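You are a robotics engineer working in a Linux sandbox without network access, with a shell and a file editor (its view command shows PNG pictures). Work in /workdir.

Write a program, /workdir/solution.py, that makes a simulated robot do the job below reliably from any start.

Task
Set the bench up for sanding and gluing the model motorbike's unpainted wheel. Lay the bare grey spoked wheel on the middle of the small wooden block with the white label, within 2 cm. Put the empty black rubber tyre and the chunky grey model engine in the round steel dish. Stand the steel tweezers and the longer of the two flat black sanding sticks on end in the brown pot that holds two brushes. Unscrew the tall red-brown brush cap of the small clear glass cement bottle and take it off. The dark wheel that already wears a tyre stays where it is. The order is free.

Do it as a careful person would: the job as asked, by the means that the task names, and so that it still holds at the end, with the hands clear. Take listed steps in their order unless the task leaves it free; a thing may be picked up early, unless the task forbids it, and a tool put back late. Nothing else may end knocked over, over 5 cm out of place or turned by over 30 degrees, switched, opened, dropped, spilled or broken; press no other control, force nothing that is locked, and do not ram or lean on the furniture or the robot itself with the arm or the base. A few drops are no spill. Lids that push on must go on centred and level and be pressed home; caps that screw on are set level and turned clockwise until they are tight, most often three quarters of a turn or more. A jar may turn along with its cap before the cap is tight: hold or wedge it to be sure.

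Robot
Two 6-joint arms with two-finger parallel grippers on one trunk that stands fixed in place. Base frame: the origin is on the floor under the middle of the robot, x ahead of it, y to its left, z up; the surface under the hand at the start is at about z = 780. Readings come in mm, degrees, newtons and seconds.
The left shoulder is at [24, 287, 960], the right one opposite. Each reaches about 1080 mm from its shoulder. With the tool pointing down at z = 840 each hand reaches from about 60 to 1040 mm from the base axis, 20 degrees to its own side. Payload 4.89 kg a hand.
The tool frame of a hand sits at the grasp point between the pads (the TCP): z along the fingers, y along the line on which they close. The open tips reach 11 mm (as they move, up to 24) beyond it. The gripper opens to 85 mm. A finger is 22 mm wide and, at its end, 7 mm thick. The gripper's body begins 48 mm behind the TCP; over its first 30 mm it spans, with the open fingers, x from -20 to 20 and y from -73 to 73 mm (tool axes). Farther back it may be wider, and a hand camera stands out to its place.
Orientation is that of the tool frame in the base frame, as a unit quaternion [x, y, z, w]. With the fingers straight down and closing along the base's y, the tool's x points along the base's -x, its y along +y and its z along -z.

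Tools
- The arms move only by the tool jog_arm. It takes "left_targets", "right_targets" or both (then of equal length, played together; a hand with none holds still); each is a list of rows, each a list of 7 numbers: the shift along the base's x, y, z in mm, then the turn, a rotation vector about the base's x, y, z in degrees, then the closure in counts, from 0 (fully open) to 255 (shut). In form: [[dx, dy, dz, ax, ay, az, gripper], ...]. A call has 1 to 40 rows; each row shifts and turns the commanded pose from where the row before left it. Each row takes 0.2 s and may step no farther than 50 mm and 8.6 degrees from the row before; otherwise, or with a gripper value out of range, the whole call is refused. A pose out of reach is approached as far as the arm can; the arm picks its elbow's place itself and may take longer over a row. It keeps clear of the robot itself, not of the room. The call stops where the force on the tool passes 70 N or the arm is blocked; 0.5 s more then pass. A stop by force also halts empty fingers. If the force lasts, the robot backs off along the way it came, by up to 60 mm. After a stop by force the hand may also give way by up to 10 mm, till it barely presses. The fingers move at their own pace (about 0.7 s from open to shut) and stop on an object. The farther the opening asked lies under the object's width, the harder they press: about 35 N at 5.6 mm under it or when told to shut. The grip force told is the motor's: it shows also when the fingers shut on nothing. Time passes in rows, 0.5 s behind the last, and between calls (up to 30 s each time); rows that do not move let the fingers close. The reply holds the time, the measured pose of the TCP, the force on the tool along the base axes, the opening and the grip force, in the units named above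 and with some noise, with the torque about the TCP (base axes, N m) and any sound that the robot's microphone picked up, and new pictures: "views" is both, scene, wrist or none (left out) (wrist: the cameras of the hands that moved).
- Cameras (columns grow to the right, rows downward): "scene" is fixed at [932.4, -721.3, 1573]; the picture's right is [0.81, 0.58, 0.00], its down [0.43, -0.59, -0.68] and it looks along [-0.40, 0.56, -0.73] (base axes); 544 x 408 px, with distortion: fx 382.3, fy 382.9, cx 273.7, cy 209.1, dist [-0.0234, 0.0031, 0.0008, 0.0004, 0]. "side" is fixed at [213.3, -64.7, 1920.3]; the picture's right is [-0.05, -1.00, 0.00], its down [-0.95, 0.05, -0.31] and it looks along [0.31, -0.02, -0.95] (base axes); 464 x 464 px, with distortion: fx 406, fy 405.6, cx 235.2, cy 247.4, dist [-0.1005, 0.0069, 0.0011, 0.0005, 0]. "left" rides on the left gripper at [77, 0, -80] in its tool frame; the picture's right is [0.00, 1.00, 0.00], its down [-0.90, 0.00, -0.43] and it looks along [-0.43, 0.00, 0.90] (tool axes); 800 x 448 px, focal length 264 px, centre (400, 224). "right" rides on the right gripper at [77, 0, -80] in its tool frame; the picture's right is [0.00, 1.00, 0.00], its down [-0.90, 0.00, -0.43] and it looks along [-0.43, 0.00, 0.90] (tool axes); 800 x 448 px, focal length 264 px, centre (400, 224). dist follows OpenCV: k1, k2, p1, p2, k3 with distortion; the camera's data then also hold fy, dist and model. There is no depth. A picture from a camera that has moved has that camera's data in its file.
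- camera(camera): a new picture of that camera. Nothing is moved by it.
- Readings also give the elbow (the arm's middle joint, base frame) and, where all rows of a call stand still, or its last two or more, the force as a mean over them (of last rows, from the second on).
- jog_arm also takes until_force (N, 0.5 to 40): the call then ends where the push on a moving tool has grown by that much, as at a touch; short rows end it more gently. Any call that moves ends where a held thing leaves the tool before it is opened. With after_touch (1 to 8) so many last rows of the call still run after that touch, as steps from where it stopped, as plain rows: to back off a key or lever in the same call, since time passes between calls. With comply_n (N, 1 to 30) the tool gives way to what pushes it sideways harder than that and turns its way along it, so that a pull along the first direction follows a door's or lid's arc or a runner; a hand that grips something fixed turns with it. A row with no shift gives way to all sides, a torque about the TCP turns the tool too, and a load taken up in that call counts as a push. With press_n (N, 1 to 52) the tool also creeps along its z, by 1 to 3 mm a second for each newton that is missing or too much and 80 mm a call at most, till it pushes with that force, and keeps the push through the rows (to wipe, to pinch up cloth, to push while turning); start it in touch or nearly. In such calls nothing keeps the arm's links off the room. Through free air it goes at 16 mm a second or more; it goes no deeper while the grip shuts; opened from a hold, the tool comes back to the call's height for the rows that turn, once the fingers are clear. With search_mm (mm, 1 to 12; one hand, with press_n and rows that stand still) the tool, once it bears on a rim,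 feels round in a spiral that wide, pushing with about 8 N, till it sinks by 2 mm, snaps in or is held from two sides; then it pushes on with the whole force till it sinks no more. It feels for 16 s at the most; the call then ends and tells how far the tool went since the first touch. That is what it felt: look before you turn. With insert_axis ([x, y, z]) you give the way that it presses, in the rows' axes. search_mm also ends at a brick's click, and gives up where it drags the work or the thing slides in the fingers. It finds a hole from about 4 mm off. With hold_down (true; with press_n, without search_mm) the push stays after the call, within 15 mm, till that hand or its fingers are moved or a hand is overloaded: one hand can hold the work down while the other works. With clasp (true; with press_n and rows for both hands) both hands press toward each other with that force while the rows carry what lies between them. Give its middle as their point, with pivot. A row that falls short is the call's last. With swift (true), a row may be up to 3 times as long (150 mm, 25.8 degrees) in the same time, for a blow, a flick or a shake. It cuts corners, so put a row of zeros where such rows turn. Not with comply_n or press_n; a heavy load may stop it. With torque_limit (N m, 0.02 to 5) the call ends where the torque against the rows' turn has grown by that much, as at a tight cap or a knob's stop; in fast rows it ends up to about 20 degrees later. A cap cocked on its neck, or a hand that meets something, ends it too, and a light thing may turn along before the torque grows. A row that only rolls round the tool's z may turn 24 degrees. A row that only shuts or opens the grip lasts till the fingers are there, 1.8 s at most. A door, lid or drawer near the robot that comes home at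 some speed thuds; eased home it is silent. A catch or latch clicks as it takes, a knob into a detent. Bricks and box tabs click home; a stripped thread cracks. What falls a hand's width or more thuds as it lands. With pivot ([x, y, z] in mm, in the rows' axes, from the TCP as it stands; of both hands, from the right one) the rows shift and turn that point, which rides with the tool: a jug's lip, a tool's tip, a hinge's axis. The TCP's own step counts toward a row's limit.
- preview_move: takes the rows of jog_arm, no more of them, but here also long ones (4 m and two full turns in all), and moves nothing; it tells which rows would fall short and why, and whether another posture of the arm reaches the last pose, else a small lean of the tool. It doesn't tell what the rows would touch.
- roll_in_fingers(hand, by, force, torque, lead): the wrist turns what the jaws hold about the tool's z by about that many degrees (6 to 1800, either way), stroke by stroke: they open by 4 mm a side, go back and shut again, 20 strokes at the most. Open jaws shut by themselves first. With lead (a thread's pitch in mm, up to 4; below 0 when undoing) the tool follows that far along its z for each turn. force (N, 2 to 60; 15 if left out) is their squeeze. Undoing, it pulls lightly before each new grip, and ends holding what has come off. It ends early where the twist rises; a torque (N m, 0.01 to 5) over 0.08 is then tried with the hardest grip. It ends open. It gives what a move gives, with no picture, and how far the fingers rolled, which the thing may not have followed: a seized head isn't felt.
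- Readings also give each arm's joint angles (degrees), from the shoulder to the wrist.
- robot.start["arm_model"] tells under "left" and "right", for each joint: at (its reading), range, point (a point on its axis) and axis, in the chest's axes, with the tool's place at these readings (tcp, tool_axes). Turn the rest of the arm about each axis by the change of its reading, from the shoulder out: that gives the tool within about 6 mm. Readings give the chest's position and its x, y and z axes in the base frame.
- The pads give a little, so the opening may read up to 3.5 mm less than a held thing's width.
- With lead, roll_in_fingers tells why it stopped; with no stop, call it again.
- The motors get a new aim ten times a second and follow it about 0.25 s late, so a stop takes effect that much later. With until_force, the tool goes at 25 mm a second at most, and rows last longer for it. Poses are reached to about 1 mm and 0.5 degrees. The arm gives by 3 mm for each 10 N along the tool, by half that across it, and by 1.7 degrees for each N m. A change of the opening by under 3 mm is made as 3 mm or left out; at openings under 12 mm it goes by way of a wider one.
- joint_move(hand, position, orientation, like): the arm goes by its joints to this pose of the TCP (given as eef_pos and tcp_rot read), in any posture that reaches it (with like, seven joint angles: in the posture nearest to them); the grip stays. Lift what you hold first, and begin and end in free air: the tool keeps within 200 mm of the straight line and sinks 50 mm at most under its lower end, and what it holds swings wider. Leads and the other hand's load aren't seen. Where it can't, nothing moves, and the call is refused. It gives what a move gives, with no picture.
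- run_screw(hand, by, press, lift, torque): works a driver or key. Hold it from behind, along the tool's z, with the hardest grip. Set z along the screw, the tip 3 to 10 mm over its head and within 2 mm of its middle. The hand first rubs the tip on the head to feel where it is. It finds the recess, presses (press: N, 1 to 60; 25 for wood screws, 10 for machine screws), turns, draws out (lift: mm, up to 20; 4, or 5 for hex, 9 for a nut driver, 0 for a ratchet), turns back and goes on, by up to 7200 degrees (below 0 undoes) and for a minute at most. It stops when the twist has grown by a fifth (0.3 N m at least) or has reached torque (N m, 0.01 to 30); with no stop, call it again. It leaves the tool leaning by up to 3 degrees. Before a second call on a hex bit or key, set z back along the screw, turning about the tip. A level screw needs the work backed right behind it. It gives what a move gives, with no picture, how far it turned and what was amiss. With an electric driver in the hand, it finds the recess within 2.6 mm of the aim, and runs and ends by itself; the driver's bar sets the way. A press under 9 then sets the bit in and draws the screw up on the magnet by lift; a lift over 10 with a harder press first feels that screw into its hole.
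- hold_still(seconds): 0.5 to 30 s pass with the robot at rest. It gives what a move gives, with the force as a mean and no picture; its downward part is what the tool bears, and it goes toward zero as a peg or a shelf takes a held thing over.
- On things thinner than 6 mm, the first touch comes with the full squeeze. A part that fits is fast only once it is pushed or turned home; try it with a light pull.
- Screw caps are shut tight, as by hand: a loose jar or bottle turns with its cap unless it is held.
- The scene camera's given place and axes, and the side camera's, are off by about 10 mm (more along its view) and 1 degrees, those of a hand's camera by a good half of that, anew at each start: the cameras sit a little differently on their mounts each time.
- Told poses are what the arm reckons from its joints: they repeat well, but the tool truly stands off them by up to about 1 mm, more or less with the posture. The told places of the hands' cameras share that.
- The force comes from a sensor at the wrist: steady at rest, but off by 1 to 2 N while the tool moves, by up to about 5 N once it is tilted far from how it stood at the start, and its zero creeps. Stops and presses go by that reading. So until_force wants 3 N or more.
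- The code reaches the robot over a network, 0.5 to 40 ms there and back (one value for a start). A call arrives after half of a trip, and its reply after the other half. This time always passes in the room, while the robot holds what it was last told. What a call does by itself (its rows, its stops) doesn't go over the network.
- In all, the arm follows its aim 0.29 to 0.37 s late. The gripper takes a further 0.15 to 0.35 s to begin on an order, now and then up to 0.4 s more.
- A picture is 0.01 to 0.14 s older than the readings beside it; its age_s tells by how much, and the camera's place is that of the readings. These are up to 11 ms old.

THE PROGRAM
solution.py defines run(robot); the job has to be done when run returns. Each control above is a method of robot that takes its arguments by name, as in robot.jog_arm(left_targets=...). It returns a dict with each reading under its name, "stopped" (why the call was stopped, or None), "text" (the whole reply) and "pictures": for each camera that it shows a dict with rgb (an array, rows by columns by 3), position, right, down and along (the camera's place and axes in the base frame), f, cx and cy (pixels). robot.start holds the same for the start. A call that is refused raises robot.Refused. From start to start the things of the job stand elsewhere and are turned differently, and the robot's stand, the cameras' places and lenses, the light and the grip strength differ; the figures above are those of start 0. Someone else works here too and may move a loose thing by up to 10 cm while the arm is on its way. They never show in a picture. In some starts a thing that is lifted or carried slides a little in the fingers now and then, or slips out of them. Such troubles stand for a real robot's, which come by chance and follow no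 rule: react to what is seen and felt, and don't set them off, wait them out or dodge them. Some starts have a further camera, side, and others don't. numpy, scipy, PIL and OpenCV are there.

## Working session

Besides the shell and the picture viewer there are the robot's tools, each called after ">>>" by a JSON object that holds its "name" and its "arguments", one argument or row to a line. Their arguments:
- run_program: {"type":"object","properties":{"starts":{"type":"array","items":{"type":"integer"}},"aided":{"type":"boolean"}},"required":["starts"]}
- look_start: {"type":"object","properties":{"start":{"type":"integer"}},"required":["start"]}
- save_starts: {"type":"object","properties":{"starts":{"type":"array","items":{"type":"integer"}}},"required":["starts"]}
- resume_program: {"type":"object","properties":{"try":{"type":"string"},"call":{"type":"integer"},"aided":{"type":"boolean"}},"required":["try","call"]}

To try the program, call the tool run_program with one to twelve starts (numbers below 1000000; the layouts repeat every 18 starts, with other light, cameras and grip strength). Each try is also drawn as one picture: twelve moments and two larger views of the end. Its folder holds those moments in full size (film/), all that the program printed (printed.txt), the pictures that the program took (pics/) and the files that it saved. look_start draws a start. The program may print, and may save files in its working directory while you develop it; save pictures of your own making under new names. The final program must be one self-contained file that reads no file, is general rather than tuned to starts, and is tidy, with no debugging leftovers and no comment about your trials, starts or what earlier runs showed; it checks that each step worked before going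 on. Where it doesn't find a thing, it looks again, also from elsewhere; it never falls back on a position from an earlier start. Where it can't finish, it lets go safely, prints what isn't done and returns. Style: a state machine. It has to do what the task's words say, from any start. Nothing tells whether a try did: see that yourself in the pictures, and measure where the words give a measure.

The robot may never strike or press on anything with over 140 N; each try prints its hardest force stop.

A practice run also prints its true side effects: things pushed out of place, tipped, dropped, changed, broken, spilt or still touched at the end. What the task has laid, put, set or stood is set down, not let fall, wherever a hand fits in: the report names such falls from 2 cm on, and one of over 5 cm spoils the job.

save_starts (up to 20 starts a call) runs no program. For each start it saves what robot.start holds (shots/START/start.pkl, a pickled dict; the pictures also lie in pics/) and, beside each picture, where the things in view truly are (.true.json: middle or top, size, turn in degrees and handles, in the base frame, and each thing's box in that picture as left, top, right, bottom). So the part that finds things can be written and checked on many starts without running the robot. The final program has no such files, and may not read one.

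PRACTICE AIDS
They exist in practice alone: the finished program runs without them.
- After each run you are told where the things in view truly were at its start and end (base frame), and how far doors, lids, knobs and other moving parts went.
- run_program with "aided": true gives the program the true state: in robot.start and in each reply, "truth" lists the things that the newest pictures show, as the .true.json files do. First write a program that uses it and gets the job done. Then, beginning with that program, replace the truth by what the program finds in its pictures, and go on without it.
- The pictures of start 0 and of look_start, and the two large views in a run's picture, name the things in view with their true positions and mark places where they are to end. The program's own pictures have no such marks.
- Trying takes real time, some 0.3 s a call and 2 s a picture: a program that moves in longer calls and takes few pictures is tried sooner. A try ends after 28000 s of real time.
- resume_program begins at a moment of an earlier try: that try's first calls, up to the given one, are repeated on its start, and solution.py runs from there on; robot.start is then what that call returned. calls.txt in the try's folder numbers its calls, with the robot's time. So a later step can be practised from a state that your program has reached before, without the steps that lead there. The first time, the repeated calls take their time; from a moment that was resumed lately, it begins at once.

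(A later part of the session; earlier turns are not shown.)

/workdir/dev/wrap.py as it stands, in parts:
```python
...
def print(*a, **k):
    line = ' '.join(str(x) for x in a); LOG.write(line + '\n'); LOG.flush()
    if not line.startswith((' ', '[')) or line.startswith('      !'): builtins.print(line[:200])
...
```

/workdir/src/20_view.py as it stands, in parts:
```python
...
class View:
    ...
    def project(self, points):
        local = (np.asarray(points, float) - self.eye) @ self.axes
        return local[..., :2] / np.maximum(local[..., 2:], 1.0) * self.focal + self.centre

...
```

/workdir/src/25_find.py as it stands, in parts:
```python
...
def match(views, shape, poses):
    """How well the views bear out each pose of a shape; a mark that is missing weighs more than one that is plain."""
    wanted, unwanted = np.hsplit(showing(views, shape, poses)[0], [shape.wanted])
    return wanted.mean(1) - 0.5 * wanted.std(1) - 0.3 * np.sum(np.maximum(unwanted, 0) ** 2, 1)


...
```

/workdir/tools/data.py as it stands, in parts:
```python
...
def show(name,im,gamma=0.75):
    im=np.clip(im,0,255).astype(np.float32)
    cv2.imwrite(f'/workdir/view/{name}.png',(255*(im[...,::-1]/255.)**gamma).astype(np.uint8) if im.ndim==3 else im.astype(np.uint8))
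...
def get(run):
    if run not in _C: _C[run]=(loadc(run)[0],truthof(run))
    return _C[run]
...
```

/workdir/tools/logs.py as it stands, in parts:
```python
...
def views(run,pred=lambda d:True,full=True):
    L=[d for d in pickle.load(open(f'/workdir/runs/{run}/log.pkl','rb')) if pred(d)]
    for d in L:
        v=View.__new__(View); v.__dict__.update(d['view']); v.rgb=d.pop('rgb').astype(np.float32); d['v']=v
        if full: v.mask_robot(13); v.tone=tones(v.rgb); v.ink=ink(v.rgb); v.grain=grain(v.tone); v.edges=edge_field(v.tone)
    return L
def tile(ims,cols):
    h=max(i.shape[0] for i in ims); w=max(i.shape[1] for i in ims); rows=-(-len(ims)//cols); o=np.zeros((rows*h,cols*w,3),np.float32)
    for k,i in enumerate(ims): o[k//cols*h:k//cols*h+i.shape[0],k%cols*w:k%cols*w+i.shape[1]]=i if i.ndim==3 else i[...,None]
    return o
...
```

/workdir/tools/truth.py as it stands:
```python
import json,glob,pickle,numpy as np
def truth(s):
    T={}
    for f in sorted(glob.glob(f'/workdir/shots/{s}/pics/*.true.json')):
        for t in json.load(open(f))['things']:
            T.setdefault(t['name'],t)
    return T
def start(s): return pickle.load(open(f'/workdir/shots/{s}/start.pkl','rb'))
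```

```bash
cd /workdir && sed -n '/start:tweezers/,$p' runs/025_start115/log.txt | grep -v turn_cap | cut -c1-220 | head -190
```

```text
[226 t278 r530] start:tweezers
      look brush pot at [ 272. -380.]: [205. 468.]0.17 [244. -37.]0.13 [ 206. -468.]0.12 [ 274. -380.]0.49c
      located brush pot [ 273.7 -379.8  778.4] 46 s 0.49 err [-0.3  0.2] turn 3
      look tweezers at [591.7  42.4]: [ 891. -316.]0.44 [792. 254.]0.44 [ 709. -190.]0.44 [593.  43.]0.80c [446.  53.]0.41
      located tweezers [593.3  42.9 782. ] 3 s 0.80 err [ 1.2 -0.1] turn 0
      grasp right [549.8  40.6 809.3 183.  -30. ]
[252 t304 r581] approach:tweezers
[258 t315 r598] take:tweezers
      feel 12.7 at [550.7  42.1 811.2 183.  -29.9]
      squeeze 3.6 37.8
      ~264 steel tweezers [592.  45. 788.] -> [592.  44. 803.] yaw 2.0->2.0
[264 t324 r639] carry:tweezers
      located brush pot [ 273.7 -379.8  778.4] 46 s 0.49 err [-0.3  0.2] turn 3
      seat [ 262.3 -376.   886.   110.9   52.4] off [-15.8  15.3   9. ] m -3.3
      ~266 steel tweezers [592.  44. 803.] -> [ 262. -346.  917.] yaw 2.0->-72.0
carry: there is no clear way for the right hand
[291 t331 r668] recover:tweezers
[292 t333 r669] carry:tweezers
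      located brush pot [ 273.7 -379.8  778.4] 46 s 0.49 err [-0.3  0.2] turn 3
      seat [ 262.3 -376.   886.   110.9   52.4] off [-15.8  15.3   9. ] m -6.8
carry: there is no clear way for the right hand
[319 t334 r682] recover:tweezers
[320 t336 r684] carry:tweezers
      located brush pot [ 273.7 -379.8  778.4] 46 s 0.49 err [-0.3  0.2] turn 3
      seat [ 265.2 -378.8  886.   110.9   52.4] off [-12.9  12.5   9. ] m -10.1
carry: there is no clear way for the right hand
[347 t337 r700] recover:tweezers
[348 t339 r702] carry:tweezers
      located brush pot [ 273.7 -379.8  778.4] 46 s 0.49 err [-0.3  0.2] turn 3
      seat [ 262.3 -376.   886.   110.9   52.4] off [-15.8  15.3   9. ] m -12.3
carry: there is no clear way for the right hand
[375 t340 r717] recover:tweezers
[376 t342 r719] put_back:tweezers
      ~378 steel tweezers [ 262. -346.  917.] -> [594.  46. 808.] yaw -72.0->3.0
      ~379 steel tweezers [594.  46. 808.] -> [595.  46. 788.] yaw 3.0->3.0
      feel 31.7 at [549.9  40.5 811.7 183.  -30. ]
[381 t355 r749] start:tweezers
      located brush pot [ 273.7 -379.8  778.4] 46 s 0.49 err [-0.3  0.2] turn 3
      look tweezers at [593.3  42.9]: [723.  43.]0.50 [593. 173.]0.50 [463.  43.]0.50 [593. -87.]0.50 [596.  44.]0.80c [596.  43.]0.69c [594.  38.]0.51c
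      located tweezers [595.9  43.8 781.4] 3 s 0.80 err [ 1.8 -0.2] turn -0
      grasp right [549.4  41.6 807.9 182.7 -40. ]
[393 t365 r766] approach:tweezers
[399 t375 r775] take:tweezers
      feel 13.6 at [548.9  42.1 810.7 182.6 -39.9]
      squeeze 3.6 37.9
      ~405 steel tweezers [595.  46. 788.] -> [594.  46. 803.] yaw 2.0->2.0
[405 t384 r794] carry:tweezers
      located brush pot [ 273.7 -379.8  778.4] 46 s 0.49 err [-0.3  0.2] turn 3
      seat [ 287.3 -427.   884.2   85.9   54.4] off [ 15.8 -15.3   9. ] m -4.0
      ~407 steel tweezers [594.  46. 803.] -> [ 292. -400.  959.] yaw 2.0->92.0
      ~410 steel tweezers [ 292. -400.  959.] -> [ 292. -400.  928.] yaw 92.0->93.0
[410 t392 r809] line_up:tweezers
[410 t392 r809] set_down:tweezers
      ~411 steel tweezers [ 292. -400.  928.] -> [ 292. -400.  842.] yaw 93.0->93.0
      feel 12.7 at [ 287.  -426.4  887.9   85.7   54.2]
      ~412 steel tweezers [ 292. -400.  842.] -> [ 292. -405.  840.] yaw 93.0->87.0
[413 t401 r819] check_place:tweezers
      look brush pot at [ 273.7 -379.8]: [ 404. -380.]0.35 [ 274. -250.]0.35 [ 144. -380.]0.35 [ 274. -510.]0.35 [205. 468.]0.17 [244. -37.]0.13 [ 275. -380.]0.49c
      located brush pot [ 274.7 -379.8  778. ] 40 s 0.49 err [0.7 0.2] turn -3
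      in_place tweezers True [152.  63.  12.]0.28
[425 t412 r837] start:sanding stick
      located brush pot [ 274.7 -379.8  778. ] 40 s 0.49 err [0.7 0.2] turn -3
      look sanding stick at [ 751.5 -249.3]: [541. 269.]0.29 [966. -17.]0.27 [ 753. -249.]0.57c
      located sanding stick [ 752.6 -249.3  782.6] -154 s 0.57 err [0.6 0.7] turn -0
      grasp right [ 706.3 -271.7  809.8 -154.1  -30. ]
[437 t424 r854] approach:sanding stick
[443 t434 r863] take:sanding stick
      feel 11.5 at [ 706.4 -271.6  809.8 -154.2  -29.9]
      squeeze 21.6 18.7
      ~449 broad sanding stick [ 752. -250.  785.] -> [ 752. -250.  800.] yaw -155.0->-155.0
[449 t443 r872] carry:sanding stick
      located brush pot [ 274.7 -379.8  778. ] 40 s 0.49 err [0.7 0.2] turn -3
      seat [ 237.  -335.1  903.   -49.9   65.5] off [-14.2  16.8   9. ] m 2.9
      ~451 broad sanding stick [ 752. -250.  800.] -> [ 296. -406.  944.] yaw -155.0->-51.0
      ~454 broad sanding stick [ 296. -406.  944.] -> [ 258. -359.  939.] yaw -51.0->135.0
[454 t457 r890] line_up:sanding stick
      droop 0.0
[455 t457 r891] set_down:sanding stick
      ~456 broad sanding stick [ 258. -359.  939.] -> [ 258. -359.  864.] yaw 135.0->134.0
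set_down: the right hand was stopped: the arm fell short
[456 t462 r899] recover:sanding stick
      ~457 broad sanding stick [ 258. -359.  864.] -> [ 258. -359.  938.] yaw 134.0->135.0
[457 t464 r903] carry:sanding stick
      located brush pot [ 274.7 -379.8  778. ] 40 s 0.49 err [0.7 0.2] turn -3
      seat [ 248.  -328.7  903.   -69.9   65.5] off [-14.2  16.8   9. ] m 1.2
      ~459 broad sanding stick [ 258. -359.  938.] -> [ 286. -410.  944.] yaw 135.0->-71.0
      ~462 broad sanding stick [ 286. -410.  944.] -> [ 258. -357.  939.] yaw -71.0->115.0
[462 t470 r913] line_up:sanding stick
      droop 0.0
[463 t470 r914] set_down:sanding stick
      ~464 broad sanding stick [ 258. -357.  939.] -> [ 258. -357.  855.] yaw 115.0->108.0
      feel 10.1 at [ 248.1 -328.3  904.1  -70.    65.2]
[466 t479 r925] check_place:sanding stick
      look brush pot at [ 274.7 -379.8]: [ 405. -380.]0.35 [ 275. -250.]0.35 [ 145. -380.]0.35 [ 275. -510.]0.35 [205. 468.]0.17 [244. -37.]0.13 [ 274. -380.]0.42c
      located brush pot [ 274.2 -379.8  778.6] 47 s 0.42 err [0.2 0.2] turn 4
      in_place sanding stick True [-81. -56.   6.]0.20
[478 t490 r943] start:cap
      look cement bottle at [ 763.4 -415. ]: [ 778. -137.]0.54 [1079.    1.]0.34 [ 214. -496.]0.19
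      look cement bottle at [ 778.4 -137. ]: [1079.    1.]0.34 [ 214. -496.]0.19 [ 780. -136.]0.62c
      located cement bottle [ 779.9 -136.5  782. ] 0 s 0.62 err [0.9 1.5] turn 0
[502 t509 r973] hold_bottle:cap
      feel None at [ 777.6 -149.6  806.2 -100.   -60. ]
      holder right -100 turner -90
[510 t525 r989] reach_cap:cap
      feel None at [ 785.6 -126.7  849.2 -120.    35. ]
[540 t588 r1138] lift_cap:cap
      pull 1.0
      ~542 brown brush cap [ 781. -138.  821.] -> [ 781. -138.  827.] yaw -35.0->-35.0
      pull 0.5
      ~544 brown brush cap [ 781. -138.  827.] -> [ 781. -138.  875.] yaw -35.0->-35.0
      feel None at [ 774.2 -126.7  903.7  -60.    35. ]
[544 t595 r1161] release_bottle:cap
      ~548 broad sanding stick [ 258. -357.  855.] -> [ 270. -388.  849.] yaw 109.0->-55.0
[548 t602 r1177] lay_cap:cap
      ~550 brown brush cap [ 781. -137.  875.] -> [ 704. -103.  812.] yaw -35.0->134.0
      ~551 brown brush cap [ 704. -103.  812.] -> [ 704. -103.  797.] yaw 134.0->138.0
      feel 14.7 at [725.5 -72.2 812.5  59.9 -55. ]
      ~552 brown brush cap [ 704. -103.  797.] -> [ 706. -100.  800.] yaw 138.0->164.0
[553 t617 r1212] check_cap:cap
[565 t627 r1230] review:
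      ~567 green paint brush [ 279. -362.  847.] -> [ 285. -368.  846.] yaw 139.0->139.0
      look wooden block at [268.3 193.8]: [398. 194.]0.50 [268. 324.]0.50 [138. 194.]0.50 [268.  64.]0.50 [869.  10.]0.26 [ 864. -154.]0.20 [268. 194.]0.90c
      located wooden block [268.4 193.9 779.6] 47 s 0.90 err [-0.6 -0.1] turn 1
      in_place wheel True [-1. -1. 17.]0.80
      look steel dish at [229.3   8.4]: [359.   8.]0.40 [229. 138.]0.40 [99.  8.]0.40 [ 229. -122.]0.40 [1060. -230.]0.17 [1092.  104.]0.14 [262. 211.]0.14 [229.   8.]0.76c
      located steel dish [229.2   8.3 780.5] 0 s 0.76 err [-0.8  0.3] turn 0
      in_place engine True [-16.   4.  -1.]0.38
      in_place tyre True [-16.   4.  15.]0.37
      look brush pot at [ 274.2 -379.8]: [ 404. -380.]0.35 [ 274. -250.]0.35 [ 144. -380.]0.35 [ 274. -510.]0.35 [205. 468.]0.17 [244. -37.]0.13 [ 274. -380.]0.35c
      look brush pot at [ 404.2 -379.8]: [ 274. -250.]0.35 [ 144. -380.]0.35 [ 274. -510.]0.35 [205. 468.]0.17 [244. -37.]0.13
      look brush pot at [ 274.2 -249.8]: [ 144. -380.]0.35 [ 274. -510.]0.35 [205. 468.]0.17 [244. -37.]0.13 [ 275. -380.]0.33
      look brush pot at [ 144.2 -379.8]: [ 274. -510.]0.35 [ 275. -380.]0.33 [205. 468.]0.17 [244. -37.]0.13 [ 277. -381.]0.29
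      look brush pot at [ 274.2 -509.8]: [ 275. -380.]0.33 [ 277. -381.]0.29 [205. 468.]0.17 [244. -37.]0.13 [ 274. -379.]0.46
      look brush pot at [ 274.  -379.1]: [205. 468.]0.17 [244. -37.]0.13 [ 275. -380.]0.34c
      look brush pot at [205.4 468. ]: [244. -37.]0.13
      look brush pot at [243.9 -37. ]: 
review: the brush pot is not to be seen
[689 t732 r1400] recover:
[691 t735 r1403] finish:
The job is done.
end calls 693 t 742 real 1410 rss 632
```

```bash
cd /workdir && awk '/^== 26[6-9] |^== 27[0-2] |^== 45[5-7] /{p=1;print;next} /^== /{p=0} p' runs/025_start115/replies.txt | cut -c1-600 | head -90
```

```text
== 266 jog_arm carry:tweezers
t: 330.8
left_eef_pos: [330.2, 690.5, 1060.1]
left_tcp_rot: [-0.175, 0.984, 0.001, -0.001]
left_wrist_force: [-0.3, -0.2, 0.2]
left_mean force: [-0.29, -0.22, 0.06]
left_torque: [0.04, -0.05, 0.0]
left_opening: 67.3
left_grip_force: 0.0
left_joint angles: [-65.5, -17.7, 0.0, 116.9, 99.2, 90.1, -45.3]
left_elbow: [13.0, 300.1, 1365.0]
right_eef_pos: [256.6, -337.7, 965.8]
right_tcp_rot: [0.811, -0.559, -0.145, -0.097]
right_wrist_force: [-0.3, 0.8, 1.6]
right_mean force: [0.03, 0.46, 0.81]
right_torque: [-0.2, -0.06, 0.01]
right_opening: 3.6
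right_grip_force: 37.8
right_joint angles: [-34.8, -45.4, 0.0, 140.7, 78.4, 79.0, -147.3]
right_elbow: [-183.9, -241.0, 1259.2]
right joints allow a turn about the tool's z of: [320.0, -20.0]
chest position: [-0.1, 0.0, 959.8]
chest axes: [[1.0, 0.0, 0.0], [0.0, 1.0, 0.0], [0.0, 0.0, 1.0]]
== 267 camera carry:tweezers
taken
== 268 preview_move carry:tweezers
right hand would fall short: row 2, 3, 4 (row 2: the arm would meet the robot's body; short by 6.0 mm and 5.0 degrees; no clear posture reaches the last pose from here; it does with the tool turned by [-12.0, 2.0, 8.0] degrees about the base axes)
== 269 preview_move carry:tweezers
right hand would fall short: row 2, 3, 4 (row 2: the arm would meet the robot's body; short by 5.0 mm and 4.0 degrees; no clear posture reaches the last pose from here; it does with the tool turned by [-12.0, 2.0, 8.0] degrees about the base axes)
== 270 preview_move carry:tweezers
right hand would fall short: row 3, 4 (row 3: the arm would meet the robot's body; short by 21.0 mm and 17.0 degrees; no clear posture reaches the last pose from here; it does with the tool turned by [-12.0, 2.0, 8.0] degrees about the base axes)
== 271 preview_move carry:tweezers
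right hand would fall short: row 4 (row 4: the arm would meet the robot's body; short by 20.0 mm and 0.0 degrees; no clear posture reaches the last pose from here; it does with the tool turned by [-12.0, 2.0, 8.0] degrees about the base axes)
== 272 preview_move carry:tweezers
right hand would fall short: row 4 (row 4: the arm would meet the robot's body; short by 19.0 mm and 0.0 degrees; no clear posture reaches the last pose from here; it does with the tool turned by [-12.0, 2.0, 8.0] degrees about the base axes)
== 455 camera line_up:sanding stick
taken
== 456 jog_arm set_down:sanding stick
t: 462.0
left_eef_pos: [330.3, 690.4, 1059.9]
left_tcp_rot: [-0.175, 0.984, 0.001, -0.001]
left_wrist_force: [0.1, -0.3, 0.0]
left_torque: [0.04, 0.01, 0.01]
left_opening: 67.3
left_grip_force: 0.0
left_joint angles: [-65.5, -17.7, 0.0, 116.9, 99.2, 90.1, -45.3]
left_elbow: [13.0, 300.1, 1365.0]
right_eef_pos: [238.2, -335.5, 912.7]
right_tcp_rot: [0.354, 0.762, -0.227, 0.492]
right_wrist_force: [-0.2, 0.3, -3.5]
right_torque: [-0.34, -0.35, 0.04]
right_opening: 21.6
right_grip_force: 18.7
right_joint angles: [50.3, -12.7, 0.0, 159.0, 125.3, 153.8, 113.3]
right_elbow: [-4.9, -488.0, 1375.1]
right hand out of reach, approached as far as the arm can: row 21 (row 21: the arm would meet the robot's body; short by 4.0 mm and 0.0 degrees)
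right joints allow a turn about the tool's z of: [0.0, -290.0]
chest position: [-0.1, 0.0, 959.8]
chest axes: [[1.0, 0.0, 0.0], [0.0, 1.0, 0.0], [0.0, 0.0, 1.0]]
== 457 jog_arm recover:sanding stick
t: 464.1
left_eef_pos: [330.3, 690.4, 1059.9]
left_tcp_rot: [-0.175, 0.984, 0.001, -0.001]
left_wrist_force: [-0.1, -0.2, 0.2]
left_mean force: [0.03, -0.29, 0.01]
left_torque: [0.03, -0.02, 0.01]
left_opening: 67.3
left_grip_force: 0.0
left_joint angles: [-65.5, -17.7, 0.0, 116.9, 99.2, 90.1, -45.3]
left_elbow: [13.0, 300.1, 1365.0]
right_eef_pos: [237.6, -335.2, 987.4]
right_tcp_rot: [0.354, 0.762, -0.227, 0.492]
right_wrist_force: [-0.5, 0.6, -3.1]
right_mean force: [-0.58, 0.11, -3.06]
right_torque: [-0.3, -0.33, 0.02]
right_opening: 21.6
right_grip_force: 18.1
right_joint angles: [50.5, -29.5, 0.0, 151.2, 100.5, 153.7, 113.6]
right_elbow: [-79.2, -576.8, 1330.1]
right joints allow a turn about the tool's z of: [60.0, -290.0]
chest position: [-0.1, 0.0, 959.8]
chest axes: [[1.0, 0.0, 0.0], [0.0, 1.0, 0.0], [0.0, 0.0, 1.0]]
```

View /workdir/runs/025_start115/film.png

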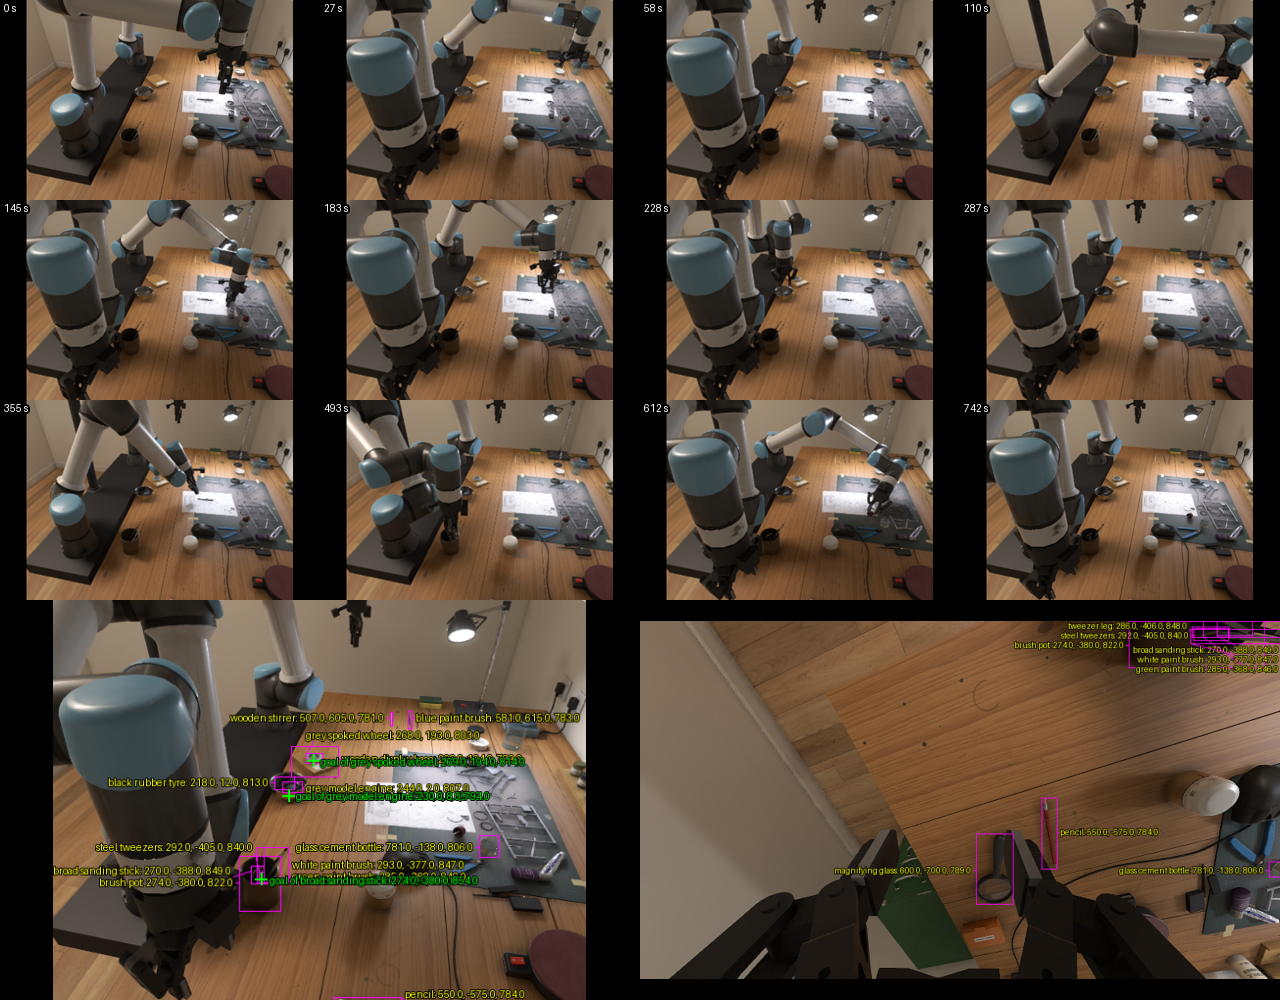

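```bash
cd /workdir && sed -n '464,505p' runs/025_start115/calls.txt | cut -c1-220; awk '/^== /{n=$2; k=$3; t=$4} /^right_eef_pos/{if(n>=464&&n<=548) print n,k,t,$0} /^right_tcp_rot/{if(n>=464&&n<=548) print "     ",$0}' runs/025_start115/replies.txt | paste - - | head -50; cat tools/logs.py
```

```text
464 475.5 s jog_arm
465 477.1 s jog_arm
466 479.2 s jog_arm
467 479.4 s preview_move
468 484.6 s jog_arm
469 484.6 s camera
470 484.7 s preview_move
471 486.2 s jog_arm
472 486.2 s camera
473 486.3 s preview_move
474 487.9 s jog_arm
475 487.9 s camera
476 488.0 s preview_move
477 489.5 s jog_arm
478 489.5 s camera
479 493.0 s preview_move
480 496.1 s jog_arm
481 496.1 s camera
482 496.2 s preview_move
483 497.7 s jog_arm
484 497.7 s camera
485 497.9 s preview_move
486 499.4 s jog_arm
487 499.4 s camera
488 499.5 s preview_move
489 501.0 s jog_arm
490 501.0 s camera
491 501.7 s preview_move
492 504.4 s jog_arm
493 504.4 s camera
494 504.5 s preview_move
495 506.0 s jog_arm
496 506.0 s camera
497 506.1 s preview_move
498 507.6 s jog_arm
499 507.7 s camera
500 507.8 s preview_move
501 509.3 s jog_arm
502 509.3 s camera
503 512.5 s jog_arm
504 512.8 s preview_move
505 517.3 s jog_arm
464 jog_arm set_down:sanding right_eef_pos: [248.1, -328.3, 904.1]	      right_tcp_rot: [0.484, 0.689, -0.307, 0.443]
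465 jog_arm set_down:sanding right_eef_pos: [248.0, -328.4, 904.2]	      right_tcp_rot: [0.482, 0.691, -0.311, 0.44]
466 jog_arm set_down:sanding right_eef_pos: [233.6, -290.0, 923.8]	      right_tcp_rot: [0.482, 0.691, -0.311, 0.44]
468 jog_arm check_place:sanding right_eef_pos: [258.5, -383.4, 962.3]	      right_tcp_rot: [-0.095, 0.995, 0.0, 0.002]
471 jog_arm check_place:sanding right_eef_pos: [294.7, -304.7, 962.3]	      right_tcp_rot: [-0.095, 0.995, 0.0, 0.002]
474 jog_arm check_place:sanding right_eef_pos: [356.9, -365.0, 962.0]	      right_tcp_rot: [-0.095, 0.995, 0.0, 0.001]
477 jog_arm check_place:sanding right_eef_pos: [320.0, -442.7, 961.9]	      right_tcp_rot: [-0.095, 0.995, 0.0, 0.001]
480 jog_arm start:cap right_eef_pos: [750.0, -404.1, 938.9]	      right_tcp_rot: [0.339, 0.941, 0.0, 0.0]
483 jog_arm start:cap right_eef_pos: [833.6, -382.6, 939.2]	      right_tcp_rot: [0.338, 0.941, 0.0, 0.0]
486 jog_arm start:cap right_eef_pos: [827.4, -468.8, 939.3]	      right_tcp_rot: [0.339, 0.941, 0.0, 0.0]
489 jog_arm start:cap right_eef_pos: [744.3, -490.0, 939.3]	      right_tcp_rot: [0.339, 0.941, 0.0, 0.0]
492 jog_arm start:cap right_eef_pos: [726.6, -157.5, 961.0]	      right_tcp_rot: [-0.185, 0.974, 0.024, 0.127]
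495 jog_arm start:cap right_eef_pos: [747.5, -74.1, 961.8]	      right_tcp_rot: [-0.185, 0.974, 0.024, 0.127]
498 jog_arm start:cap right_eef_pos: [819.8, -121.3, 961.5]	      right_tcp_rot: [-0.186, 0.974, 0.026, 0.129]
501 jog_arm start:cap right_eef_pos: [798.5, -204.5, 962.0]	      right_tcp_rot: [-0.185, 0.974, 0.025, 0.13]
503 jog_arm hold_bottle:cap right_eef_pos: [798.5, -204.3, 962.1]	      right_tcp_rot: [-0.186, 0.974, 0.025, 0.129]
505 jog_arm hold_bottle:cap right_eef_pos: [773.4, -179.1, 846.1]	      right_tcp_rot: [0.73, 0.614, 0.228, -0.195]
508 jog_arm hold_bottle:cap right_eef_pos: [770.9, -196.4, 833.9]	      right_tcp_rot: [0.663, 0.559, 0.382, -0.321]
509 jog_arm hold_bottle:cap right_eef_pos: [778.8, -148.1, 805.0]	      right_tcp_rot: [0.663, 0.559, 0.382, -0.321]
510 jog_arm hold_bottle:cap right_eef_pos: [778.7, -148.2, 805.1]	      right_tcp_rot: [0.663, 0.559, 0.382, -0.321]
511 jog_arm reach_cap:cap right_eef_pos: [778.7, -148.2, 805.1]	      right_tcp_rot: [0.663, 0.559, 0.382, -0.321]
513 jog_arm reach_cap:cap right_eef_pos: [778.7, -148.1, 805.1]	      right_tcp_rot: [0.663, 0.559, 0.382, -0.321]
514 jog_arm reach_cap:cap right_eef_pos: [778.7, -148.1, 805.1]	      right_tcp_rot: [0.663, 0.559, 0.382, -0.321]
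515 jog_arm turn_cap:cap right_eef_pos: [778.4, -147.8, 805.1]	      right_tcp_rot: [0.663, 0.559, 0.382, -0.32]
516 jog_arm turn_cap:cap right_eef_pos: [779.2, -148.0, 805.3]	      right_tcp_rot: [0.663, 0.559, 0.381, -0.321]
517 jog_arm turn_cap:cap right_eef_pos: [779.1, -148.2, 805.1]	      right_tcp_rot: [0.663, 0.559, 0.381, -0.321]
518 jog_arm turn_cap:cap right_eef_pos: [779.1, -148.1, 805.1]	      right_tcp_rot: [0.663, 0.559, 0.381, -0.321]
519 jog_arm turn_cap:cap right_eef_pos: [778.7, -147.7, 805.1]	      right_tcp_rot: [0.662, 0.56, 0.382, -0.321]
520 jog_arm turn_cap:cap right_eef_pos: [779.4, -147.9, 805.3]	      right_tcp_rot: [0.663, 0.559, 0.381, -0.321]
521 jog_arm turn_cap:cap right_eef_pos: [779.2, -148.1, 805.3]	      right_tcp_rot: [0.663, 0.559, 0.381, -0.321]
522 jog_arm turn_cap:cap right_eef_pos: [779.1, -148.1, 805.3]	      right_tcp_rot: [0.663, 0.559, 0.381, -0.321]
523 jog_arm turn_cap:cap right_eef_pos: [778.9, -147.9, 805.3]	      right_tcp_rot: [0.663, 0.559, 0.382, -0.321]
524 jog_arm turn_cap:cap right_eef_pos: [779.5, -147.8, 805.6]	      right_tcp_rot: [0.663, 0.559, 0.381, -0.32]
525 jog_arm turn_cap:cap right_eef_pos: [779.2, -148.1, 805.3]	      right_tcp_rot: [0.663, 0.559, 0.382, -0.321]
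526 jog_arm turn_cap:cap right_eef_pos: [779.1, -148.3, 805.3]	      right_tcp_rot: [0.663, 0.559, 0.382, -0.321]
527 jog_arm turn_cap:cap right_eef_pos: [778.5, -148.1, 805.2]	      right_tcp_rot: [0.663, 0.559, 0.382, -0.321]
528 jog_arm turn_cap:cap right_eef_pos: [779.3, -148.1, 805.6]	      right_tcp_rot: [0.663, 0.559, 0.382, -0.321]
529 jog_arm turn_cap:cap right_eef_pos: [779.2, -148.3, 805.3]	      right_tcp_rot: [0.663, 0.559, 0.382, -0.321]
530 jog_arm turn_cap:cap right_eef_pos: [779.1, -148.3, 805.3]	      right_tcp_rot: [0.663, 0.559, 0.382, -0.321]
531 jog_arm turn_cap:cap right_eef_pos: [778.8, -147.9, 805.3]	      right_tcp_rot: [0.663, 0.559, 0.382, -0.321]
532 jog_arm turn_cap:cap right_eef_pos: [779.2, -147.8, 805.4]	      right_tcp_rot: [0.663, 0.559, 0.381, -0.32]
533 jog_arm turn_cap:cap right_eef_pos: [779.2, -148.3, 805.3]	      right_tcp_rot: [0.663, 0.559, 0.382, -0.321]
534 jog_arm turn_cap:cap right_eef_pos: [779.1, -148.3, 805.3]	      right_tcp_rot: [0.663, 0.559, 0.382, -0.321]
535 jog_arm turn_cap:cap right_eef_pos: [778.5, -147.7, 805.3]	      right_tcp_rot: [0.663, 0.559, 0.382, -0.321]
536 jog_arm turn_cap:cap right_eef_pos: [779.1, -148.3, 805.3]	      right_tcp_rot: [0.663, 0.559, 0.382, -0.321]
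537 jog_arm turn_cap:cap right_eef_pos: [778.9, -148.5, 805.3]	      right_tcp_rot: [0.663, 0.559, 0.382, -0.321]
538 jog_arm turn_cap:cap right_eef_pos: [778.9, -148.4, 805.3]	      right_tcp_rot: [0.663, 0.559, 0.382, -0.321]
539 jog_arm turn_cap:cap right_eef_pos: [778.5, -147.9, 805.3]	      right_tcp_rot: [0.662, 0.559, 0.382, -0.321]
540 jog_arm turn_cap:cap right_eef_pos: [779.0, -148.1, 805.3]	      right_tcp_rot: [0.663, 0.559, 0.381, -0.321]
541 hold_still lift_cap:cap right_eef_pos: [779.0, -148.1, 805.3]	      right_tcp_rot: [0.663, 0.559, 0.381, -0.321]
import sys; sys.path.insert(0,'/workdir/tools')
from data import *
def views(run,pred=lambda d:True,full=True):
    L=[d for d in pickle.load(open(f'/workdir/runs/{run}/log.pkl','rb')) if pred(d)]
    for d in L:
        v=View.__new__(View); v.__dict__.update(d['view']); v.rgb=d.pop('rgb').astype(np.float32); d['v']=v
        if full: v.mask_robot(13); v.tone=tones(v.rgb); v.ink=ink(v.rgb); v.grain=grain(v.tone); v.edges=edge_field(v.tone)
    return L
def tile(ims,cols):
    h=max(i.shape[0] for i in ims); w=max(i.shape[1] for i in ims); rows=-(-len(ims)//cols); o=np.zeros((rows*h,cols*w,3),np.float32)
    for k,i in enumerate(ims): o[k//cols*h:k//cols*h+i.shape[0],k%cols*w:k%cols*w+i.shape[1]]=i if i.ndim==3 else i[...,None]
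    return o
def dot(im,u,c=(255,0,0),r=2):
    for p in np.reshape(u,(-1,2)): cv2.circle(im,(int(round(p[0])),int(round(p[1]))),r,c,-1)
```

```bash
cd /workdir && cat > dev/v_tmp.py <<'E'
import sys; sys.path.insert(0,'/workdir/tools')
from logs import *
L=views('025_start115',lambda d:463<=d['call']<=482 or 590<=d['call']<=612,False)
ims=[]
for d in L:
    v=d['v']; t=d['truth']['broad sanding stick']; print(d['call'],d['tag'],d['pose'].round(),t.get('centre'),t.get('yaw'),d['truth']['green paint brush']['centre'])
    u=v.project(np.array([274,-380,865.])).astype(int)
    im=np.pad(v.rgb,((300,300),(300,300),(0,0)))[u[1]+300-130:u[1]+300+130,u[0]+300-130:u[0]+300+130]
    if im.shape[:2]==(260,260): ims.append(np.clip(im*1.6,0,255))
show(tile(ims,5))
E
python3 dev/v_tmp.py
```

```text
463 line_up:sanding stick [ 248. -329.  988.  -70.   66.] [258.0, -357.0, 939.0] 115.0 [279.0, -362.0, 847.0]
469 check_place:sanding stick [ 258. -383.  962.   11.    0.] [258.0, -357.0, 855.0] 109.0 [279.0, -362.0, 847.0]
472 check_place:sanding stick [ 294. -305.  962.   11.    0.] [258.0, -357.0, 855.0] 109.0 [279.0, -362.0, 847.0]
475 check_place:sanding stick [ 356. -365.  962.   11.    0.] [258.0, -357.0, 855.0] 109.0 [279.0, -362.0, 847.0]
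478 check_place:sanding stick [ 320. -443.  962.   11.    0.] [258.0, -357.0, 855.0] 109.0 [279.0, -362.0, 847.0]
481 start:cap [ 750. -404.  939.  -40.    0.] [258.0, -357.0, 855.0] 109.0 [279.0, -362.0, 847.0]
594 review: [ 258. -383.  962.   11.    0.] [270.0, -388.0, 849.0] -55.0 [285.0, -368.0, 846.0]
597 review: [ 294. -305.  962.   11.    0.] [270.0, -388.0, 849.0] -55.0 [285.0, -368.0, 846.0]
600 review: [ 356. -364.  962.   11.    0.] [270.0, -388.0, 849.0] -55.0 [285.0, -368.0, 846.0]
603 review: [ 320. -442.  962.   11.    0.] [270.0, -388.0, 849.0] -55.0 [285.0, -368.0, 846.0]
606 review: [ 387. -382.  962.    7.    0.] [270.0, -388.0, 849.0] -55.0 [285.0, -368.0, 846.0]
609 review: [ 429. -306.  962.    7.    0.] [270.0, -388.0, 849.0] -55.0 [285.0, -368.0, 846.0]
612 review: [ 487. -370.  962.    7.    0.] [270.0, -388.0, 849.0] -55.0 [285.0, -368.0, 846.0]Traceback (most recent call last):
  File "/workdir/dev/v_tmp.py", line 10, in <module>
    show(tile(ims,5))
    ~~~~^^^^^^^^^^^^^
TypeError: show() missing 1 required positional argument: 'im'
```

View /workdir/view/a.png

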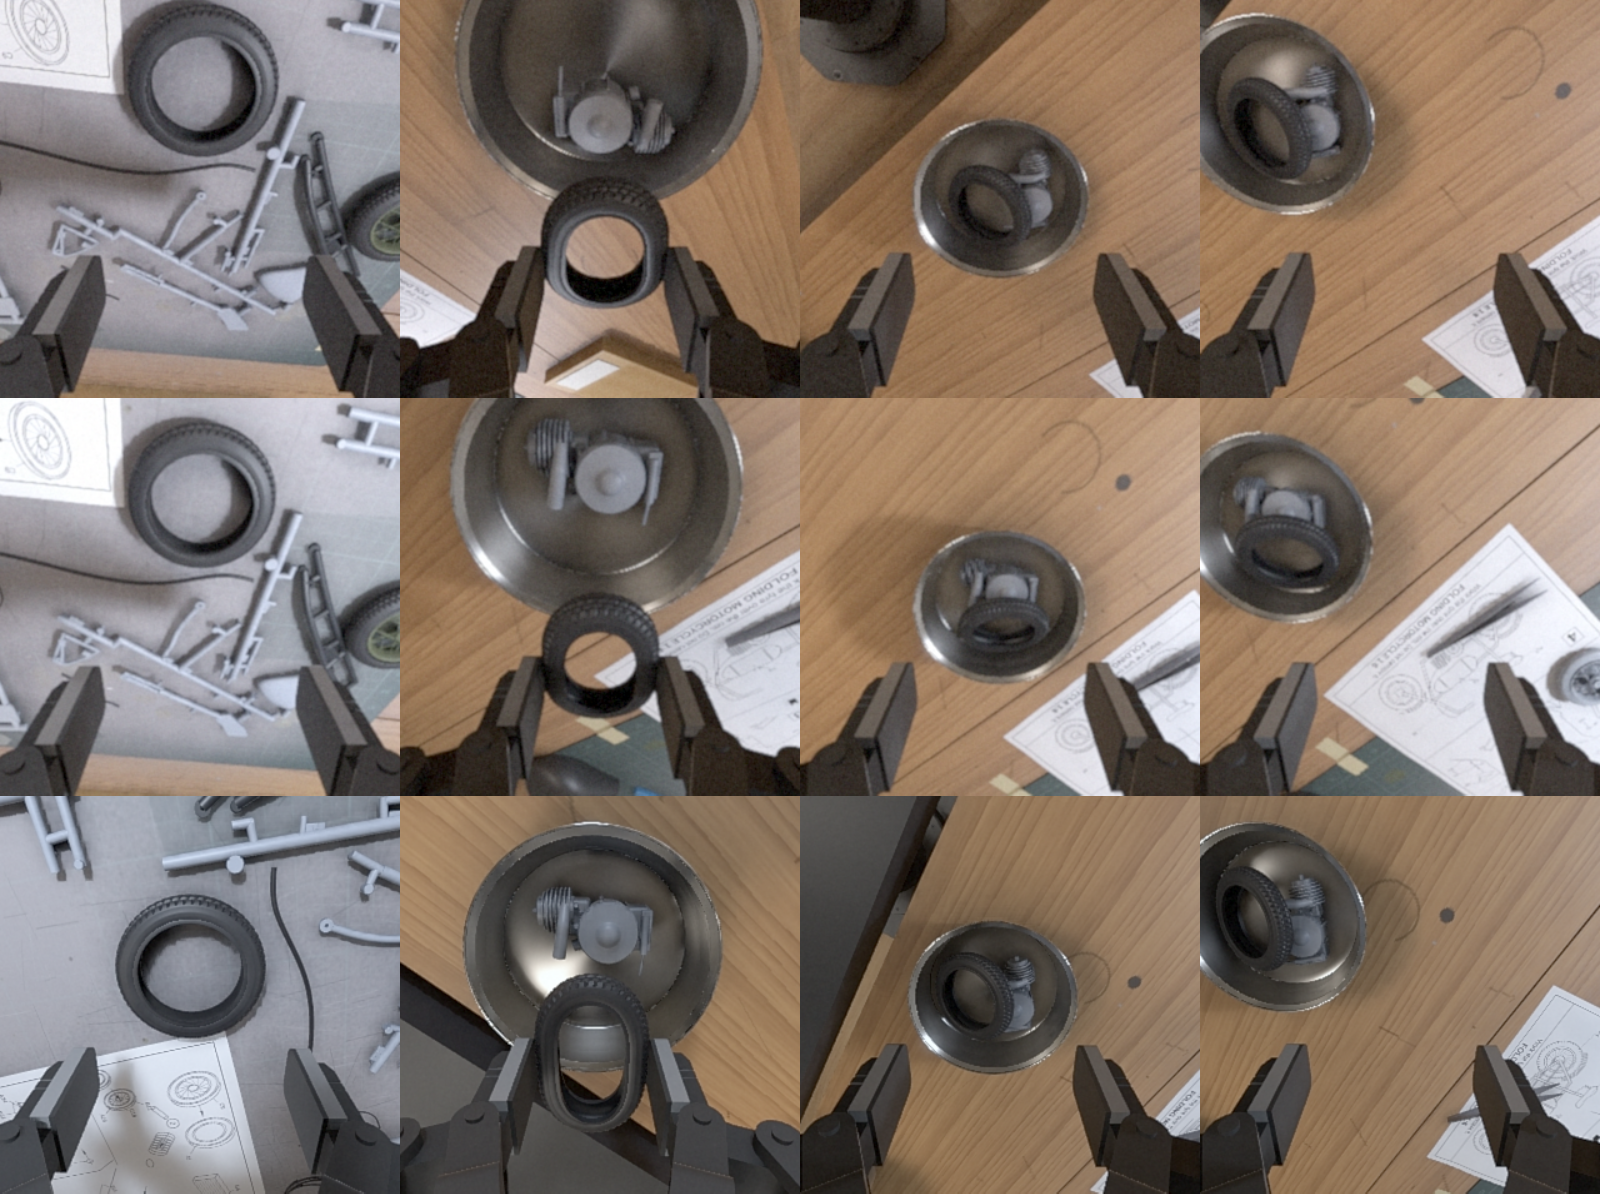

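```bash
cd /workdir && grep -n "def show" -A6 tools/data.py; for r in runs/0{1,2}*; do [ -f $r/log.txt ] || continue; python3 - $r <<'E'
import sys,re
r=sys.argv[1]; tag=''
for l in open(r+'/log.txt'):
    if l.startswith('['): tag=l.split('] ')[1].strip()
    m=re.match(r'\s+~(\d+) (.*?) \[(.*?)\] -> \[(.*?)\]',l)
    if m:
        a,b=[list(map(float,x.split())) for x in m.groups()[2:]]
        d=((a[0]-b[0])**2+(a[1]-b[1])**2)**.5
        if d>12 and abs(a[2]-b[2])<4 and a[2]<830 and not tag.startswith('carry'): print(r,tag,l.strip())
    if 'no longer' in l or 'left the tool' in l and '!' in l: print(r,tag,l.strip()[:120])
E
done
```

```text
13:def show(name,im,gamma=0.75):
14-    im=np.clip(im,0,255).astype(np.float32)
15-    cv2.imwrite(f'/workdir/view/{name}.png',(255*(im[...,::-1]/255.)**gamma).astype(np.uint8) if im.ndim==3 else im.astype(np.uint8))
16-def loadc(run,keys=None):
17-    f=f'/workdir/runs/{run}/cal.pkl'; V,M=load(run)
18-    if not os.path.exists(f):
19-        for h in M:
runs/017_start103 carry:tweezers ! call 187: stopped in row 18 (right hand): the held thing left the tool; the commanded pose is now the measured one
runs/017_start103 lay_cap: ! call 341: stopped in row 17 (right hand): the held thing left the tool; the commanded pose is now the measured one
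runs/019_start101 carry:tweezers ! call 258: stopped in row 10 (left hand): the held thing left the tool; the commanded pose is now the measured one
runs/019_start101 start:tweezers ~274 tiny black bracket [592.  68. 785.] -> [591.  82. 785.] yaw -85.0->-38.0
runs/020_start101 carry:tweezers ! call 262: stopped in row 10 (left hand): the held thing left the tool; the commanded pose is now the measured one
runs/020_start101 carry:sanding stick ! call 350: stopped in row 4 (left hand): the held thing left the tool; the commanded pose is now the measured one
runs/020_start103 set_down:wheel ! call 99: stopped in row 5 (left hand): the held thing left the tool; the commanded pose is now the measured one
runs/021_start101 take:tyre ~160 short sprue [795. 271. 789.] -> [794. 254. 791.] yaw -85.0->-117.0
runs/021_start101 take:tyre ! call 383: stopped in row 1 (left hand): the held thing left the tool; the commanded pose is now the measured one
runs/021_start103 take:tyre ! call 137: stopped in row 1 (left hand): the held thing left the tool; the commanded pose is now the measured one
runs/021_start106 approach:tyre approach: the tyre is no longer where it was
runs/023_start108 take:engine ! call 90: stopped in row 1 (right hand): the held thing left the tool; the commanded pose is now the measured one
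runs/024_start111 carry:wheel carry: the wooden block is no longer where it was
runs/025_start113 carry:sanding stick ! call 328: stopped in row 5 (left hand): the held thing left the tool; the commanded pose is now the measured one
```

```bash
cd /workdir && ls runs; grep -n -B12 -A14 "tyre is no longer" runs/021_start106/log.txt | cut -c1-200; cat dev/t_plan2.py | head -80
```

```text
002_start0
003_start3
004_start1
004_start13
004_start3
005_start0
006_start0
007_start3
008_start3
009_start1
009_start3
010_start3
011_start0
011_start16
011_start2
011_start4
011_start5
011_start7
012_start0
013_start0
014_start0
015_start0
016_start1
016_start6
017_start100
017_start101
017_start102
017_start103
017_start104
017_start105
017_start106
017_start107
018_start103
018_start106
018_start107
019_start101
019_start103
019_start106
019_start107
020_start101
020_start103
020_start106
021_start101
021_start103
021_start106
022_start101
022_start103
022_start106
023_start103
023_start108
023_start109
024_start110
024_start111
024_start112
025_start113
025_start114
025_start115
128-[336 t364 r780] approach:tyre
129-[344 t378 r798] take:tyre
130-      feel 10.4 at [727.7 270.2 801.3  44.8  28.2]
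131-      squeeze 51.7 5.3
132-take: the fingers did not shut on the tyre
133-[351 t388 r835] recover:tyre
134-[353 t391 r841] start:tyre
135-      located steel dish [382.6 179.1 780.5] 0 s 0.74 err [-1.4  0.1] turn 0
136-      look tyre at [731.4 273.5]: [861. 274.]0.50 [731. 404.]0.50 [601. 274.]0.50 [731. 144.]0.50 [ 555. -122.]0.28 [731. 274.]0.86c [787. 394.]0.45
137-      located tyre [731.3 274.  783.5] 0 s 0.86 err [-0.7  1. ] turn 0
138-      grasp right [731.3 270.  807.2  90.   28. ]
139-[367 t406 r865] approach:tyre
140:approach: the tyre is no longer where it was
141-[373 t418 r878] recover:tyre
142-[375 t420 r881] start:tyre
143-      located steel dish [382.6 179.1 780.5] 0 s 0.74 err [-1.4  0.1] turn 0
144-      look tyre at [731.3 274. ]: [861. 274.]0.50 [731. 404.]0.50 [601. 274.]0.50 [731. 144.]0.50 [ 555. -122.]0.28 [731. 274.]0.86c [788. 394.]0.45
145-      located tyre [731.2 274.  782.9] 0 s 0.86 err [-0.8  1. ] turn 0
146-      grasp right [731.2 270.  806.6  90.   28. ]
147-[389 t435 r902] approach:tyre
148-[397 t448 r915] take:tyre
149-      feel 10.2 at [731.9 270.6 801.2  90.1  27.8]
150-      squeeze 51.1 6.0
151-take: the fingers did not shut on the tyre
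152-[404 t459 r944] give_up:tyre
153-[408 t464 r964] finish:
154-Not done: the wheel is not at the wooden block; the tyre is not at the steel dish; the tweezers is not at the brush pot; the sanding stick is not at the brush pot; the cap is not off the bottle
import sys,os; os.environ['OMP_NUM_THREADS']=os.environ['OPENBLAS_NUM_THREADS']='1'; sys.path.insert(0,'tools')
from data import *
import multiprocessing as mp
class Fake:
    def __init__(s,k): s.start=start(k)
jit=float(sys.argv[2])
def route(rig,arm,goal):
    r=next(rig.routes(arm,arm.pose,goal),None)
    if r is None: raise Setback(f'noroute {arm.name} {arm.pose.round()} {np.round(goal)}')
    arm.pose=np.array(goal,float); return r
def one(k):
    rng=np.random.default_rng(int(sys.argv[1])*100+k)
    T=truth(k); 
    if 'dish' in T: T['steel parts dish']=dict(centre=T['dish']['top'],yaw=0)
    rig=Rig(Fake(k)); B=Bench(rig); B.heights[:]=MAT; rig.left.pose=rig.left.rest; rig.right.pose=rig.right.rest
    bot=np.array(T['glass cement bottle']['centre'][:2]); rig.lamp=np.array([*(bot+[-89,601]),1168])
    for xy,r,z in ((bot+[-254,-197],35,830),(bot+[-199,-81],45,820)): B.heights[np.linalg.norm(BENCH_GRID.points()-xy,axis=-1)<r]=z
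    for sh in SHAPES:
        if NAMES[sh.name] not in T: print('missing',k,sh.name); continue
        c,yaw=true_at(T,sh); B.spots[sh]=Spot(np.array([*c,780 if sh in (BLOCK,DISH,POT) else 783.])+jit*heading(rng.uniform(0,360)),yaw+(rng.uniform(-180,180) if jit else 0))
    out=[]; t0=time.time(); B.shape_relief()
    def look(sh):
        v=next(B.viewpoints(B.spots[sh].point(0,0,sh.height*.8)),None)
        if v is None: raise Setback('noview '+sh.name)
        route(rig,rig.other(v[0]),rig.other(v[0]).rest)
        for p in v[1]: route(rig,v[0],p)
    for c in (Wheel(),Engine(),Tyre(),Tweezers(),Stick()):
        try:
            look(c.goal); look(c.shape)
            taken=[s for o,s in B.placed.items() if o.goal is c.goal]
            B.shape_relief(c.shape); g=choose_grasp(rig,c,B.spots[c.shape],B.spots[c.goal],taken,[])
            if g is None: raise Setback('nograsp')
            gp=rig.gaps(g.arm,g.pose,c.gape,rig.other(g.arm).rest)[:,0]; B.shape_relief()
            route(rig,rig.other(g.arm),rig.other(g.arm).rest); g.arm.opening=c.gape; route(rig,g.arm,rig.above(g.arm,g.pose,20))
            B.remove(c.shape); g.arm.load=c.balls(g); g.arm.opening=c.width
            s=choose_seat(rig,c,g,B.spots[c.goal],taken)
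            if s is None: raise Setback('noseat')
            sp=rig.gaps(g.arm,s.pose)[:,0]
            g.arm.pose=raised(g.pose,15); r=route(rig,g.arm,rig.above(g.arm,s.pose,20)); g.arm.pose=drawn_back(s.pose,45); g.arm.load=NO_LOAD
            crowd=c.goal is POT and any(abs(wrap(bearing(s.offset)-t))<60 for t in taken)
            B.placed[c]=bearing(s.offset); B.shape_relief(); look(c.goal)
            out.append(f"{g.arm.name[0]} t{g.pose[4]:.0f} {min(gp[0],sp[0]):.0f}/{min(gp[1],sp[1]):.0f}{'D' if len(r)>3 else ''}{' CROWD' if crowd else ''}"+(f" o{np.linalg.norm(s.offset[:2]):.0f}" if c.goal is POT else ''))
        except (Setback,KeyError) as e: out.append('FAIL '+str(e)[:90]); rig.left.load=rig.right.load=NO_LOAD; rig.left.pose=rig.left.rest; rig.right.pose=rig.right.rest
    try:
        look(BOTTLE)
        B.shape_relief(BOTTLE); hs=choose_hands(rig,B.spots[BOTTLE],[]); B.shape_relief()
        if hs is None: raise Setback(f'nohands {B.spots[BOTTLE].at.round()}')
        h,y,t,mid=hs; route(rig,t,t.rest); h.opening=62; route(rig,h,drawn_back(holding_pose(B.spots[BOTTLE],y),55))
        h.pose=holding_pose(B.spots[BOTTLE],y); h.opening=41; t.opening=41; tg=rig.gaps(t,[turning_pose(B.spots[BOTTLE],mid+d) for d in (-30,0,30)])[0].min()
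        out.append(f"hold {h.name[0]} {y:.0f}/{mid:.0f} {tg:.0f} {rig.gaps(h,h.pose,41,t.rest)[0,0]:.0f}"); route(rig,t,rig.above(t,turning_pose(B.spots[BOTTLE],mid-30),45))
        t.pose=turning_pose(B.spots[BOTTLE],mid+30,55); h.pose=drawn_back(h.pose,55); route(rig,h,h.rest)
        p=choose_cap_rest(rig,t,B.spots[BOTTLE],[]); r=route(rig,t,raised(p,18)); out.append(f"{(p[:2]-B.spots[BOTTLE].at[:2]).round()}{'D' if len(r)>3 else ''}"); look(BOTTLE)
    except Setback as e: out.append('FAIL '+str(e)[:90])
    return f"{k} {' | '.join(out)} {time.time()-t0:.0f}s"
with mp.Pool(2) as p:
    for line in p.imap(one,range(18)): print(line,flush=True)
```

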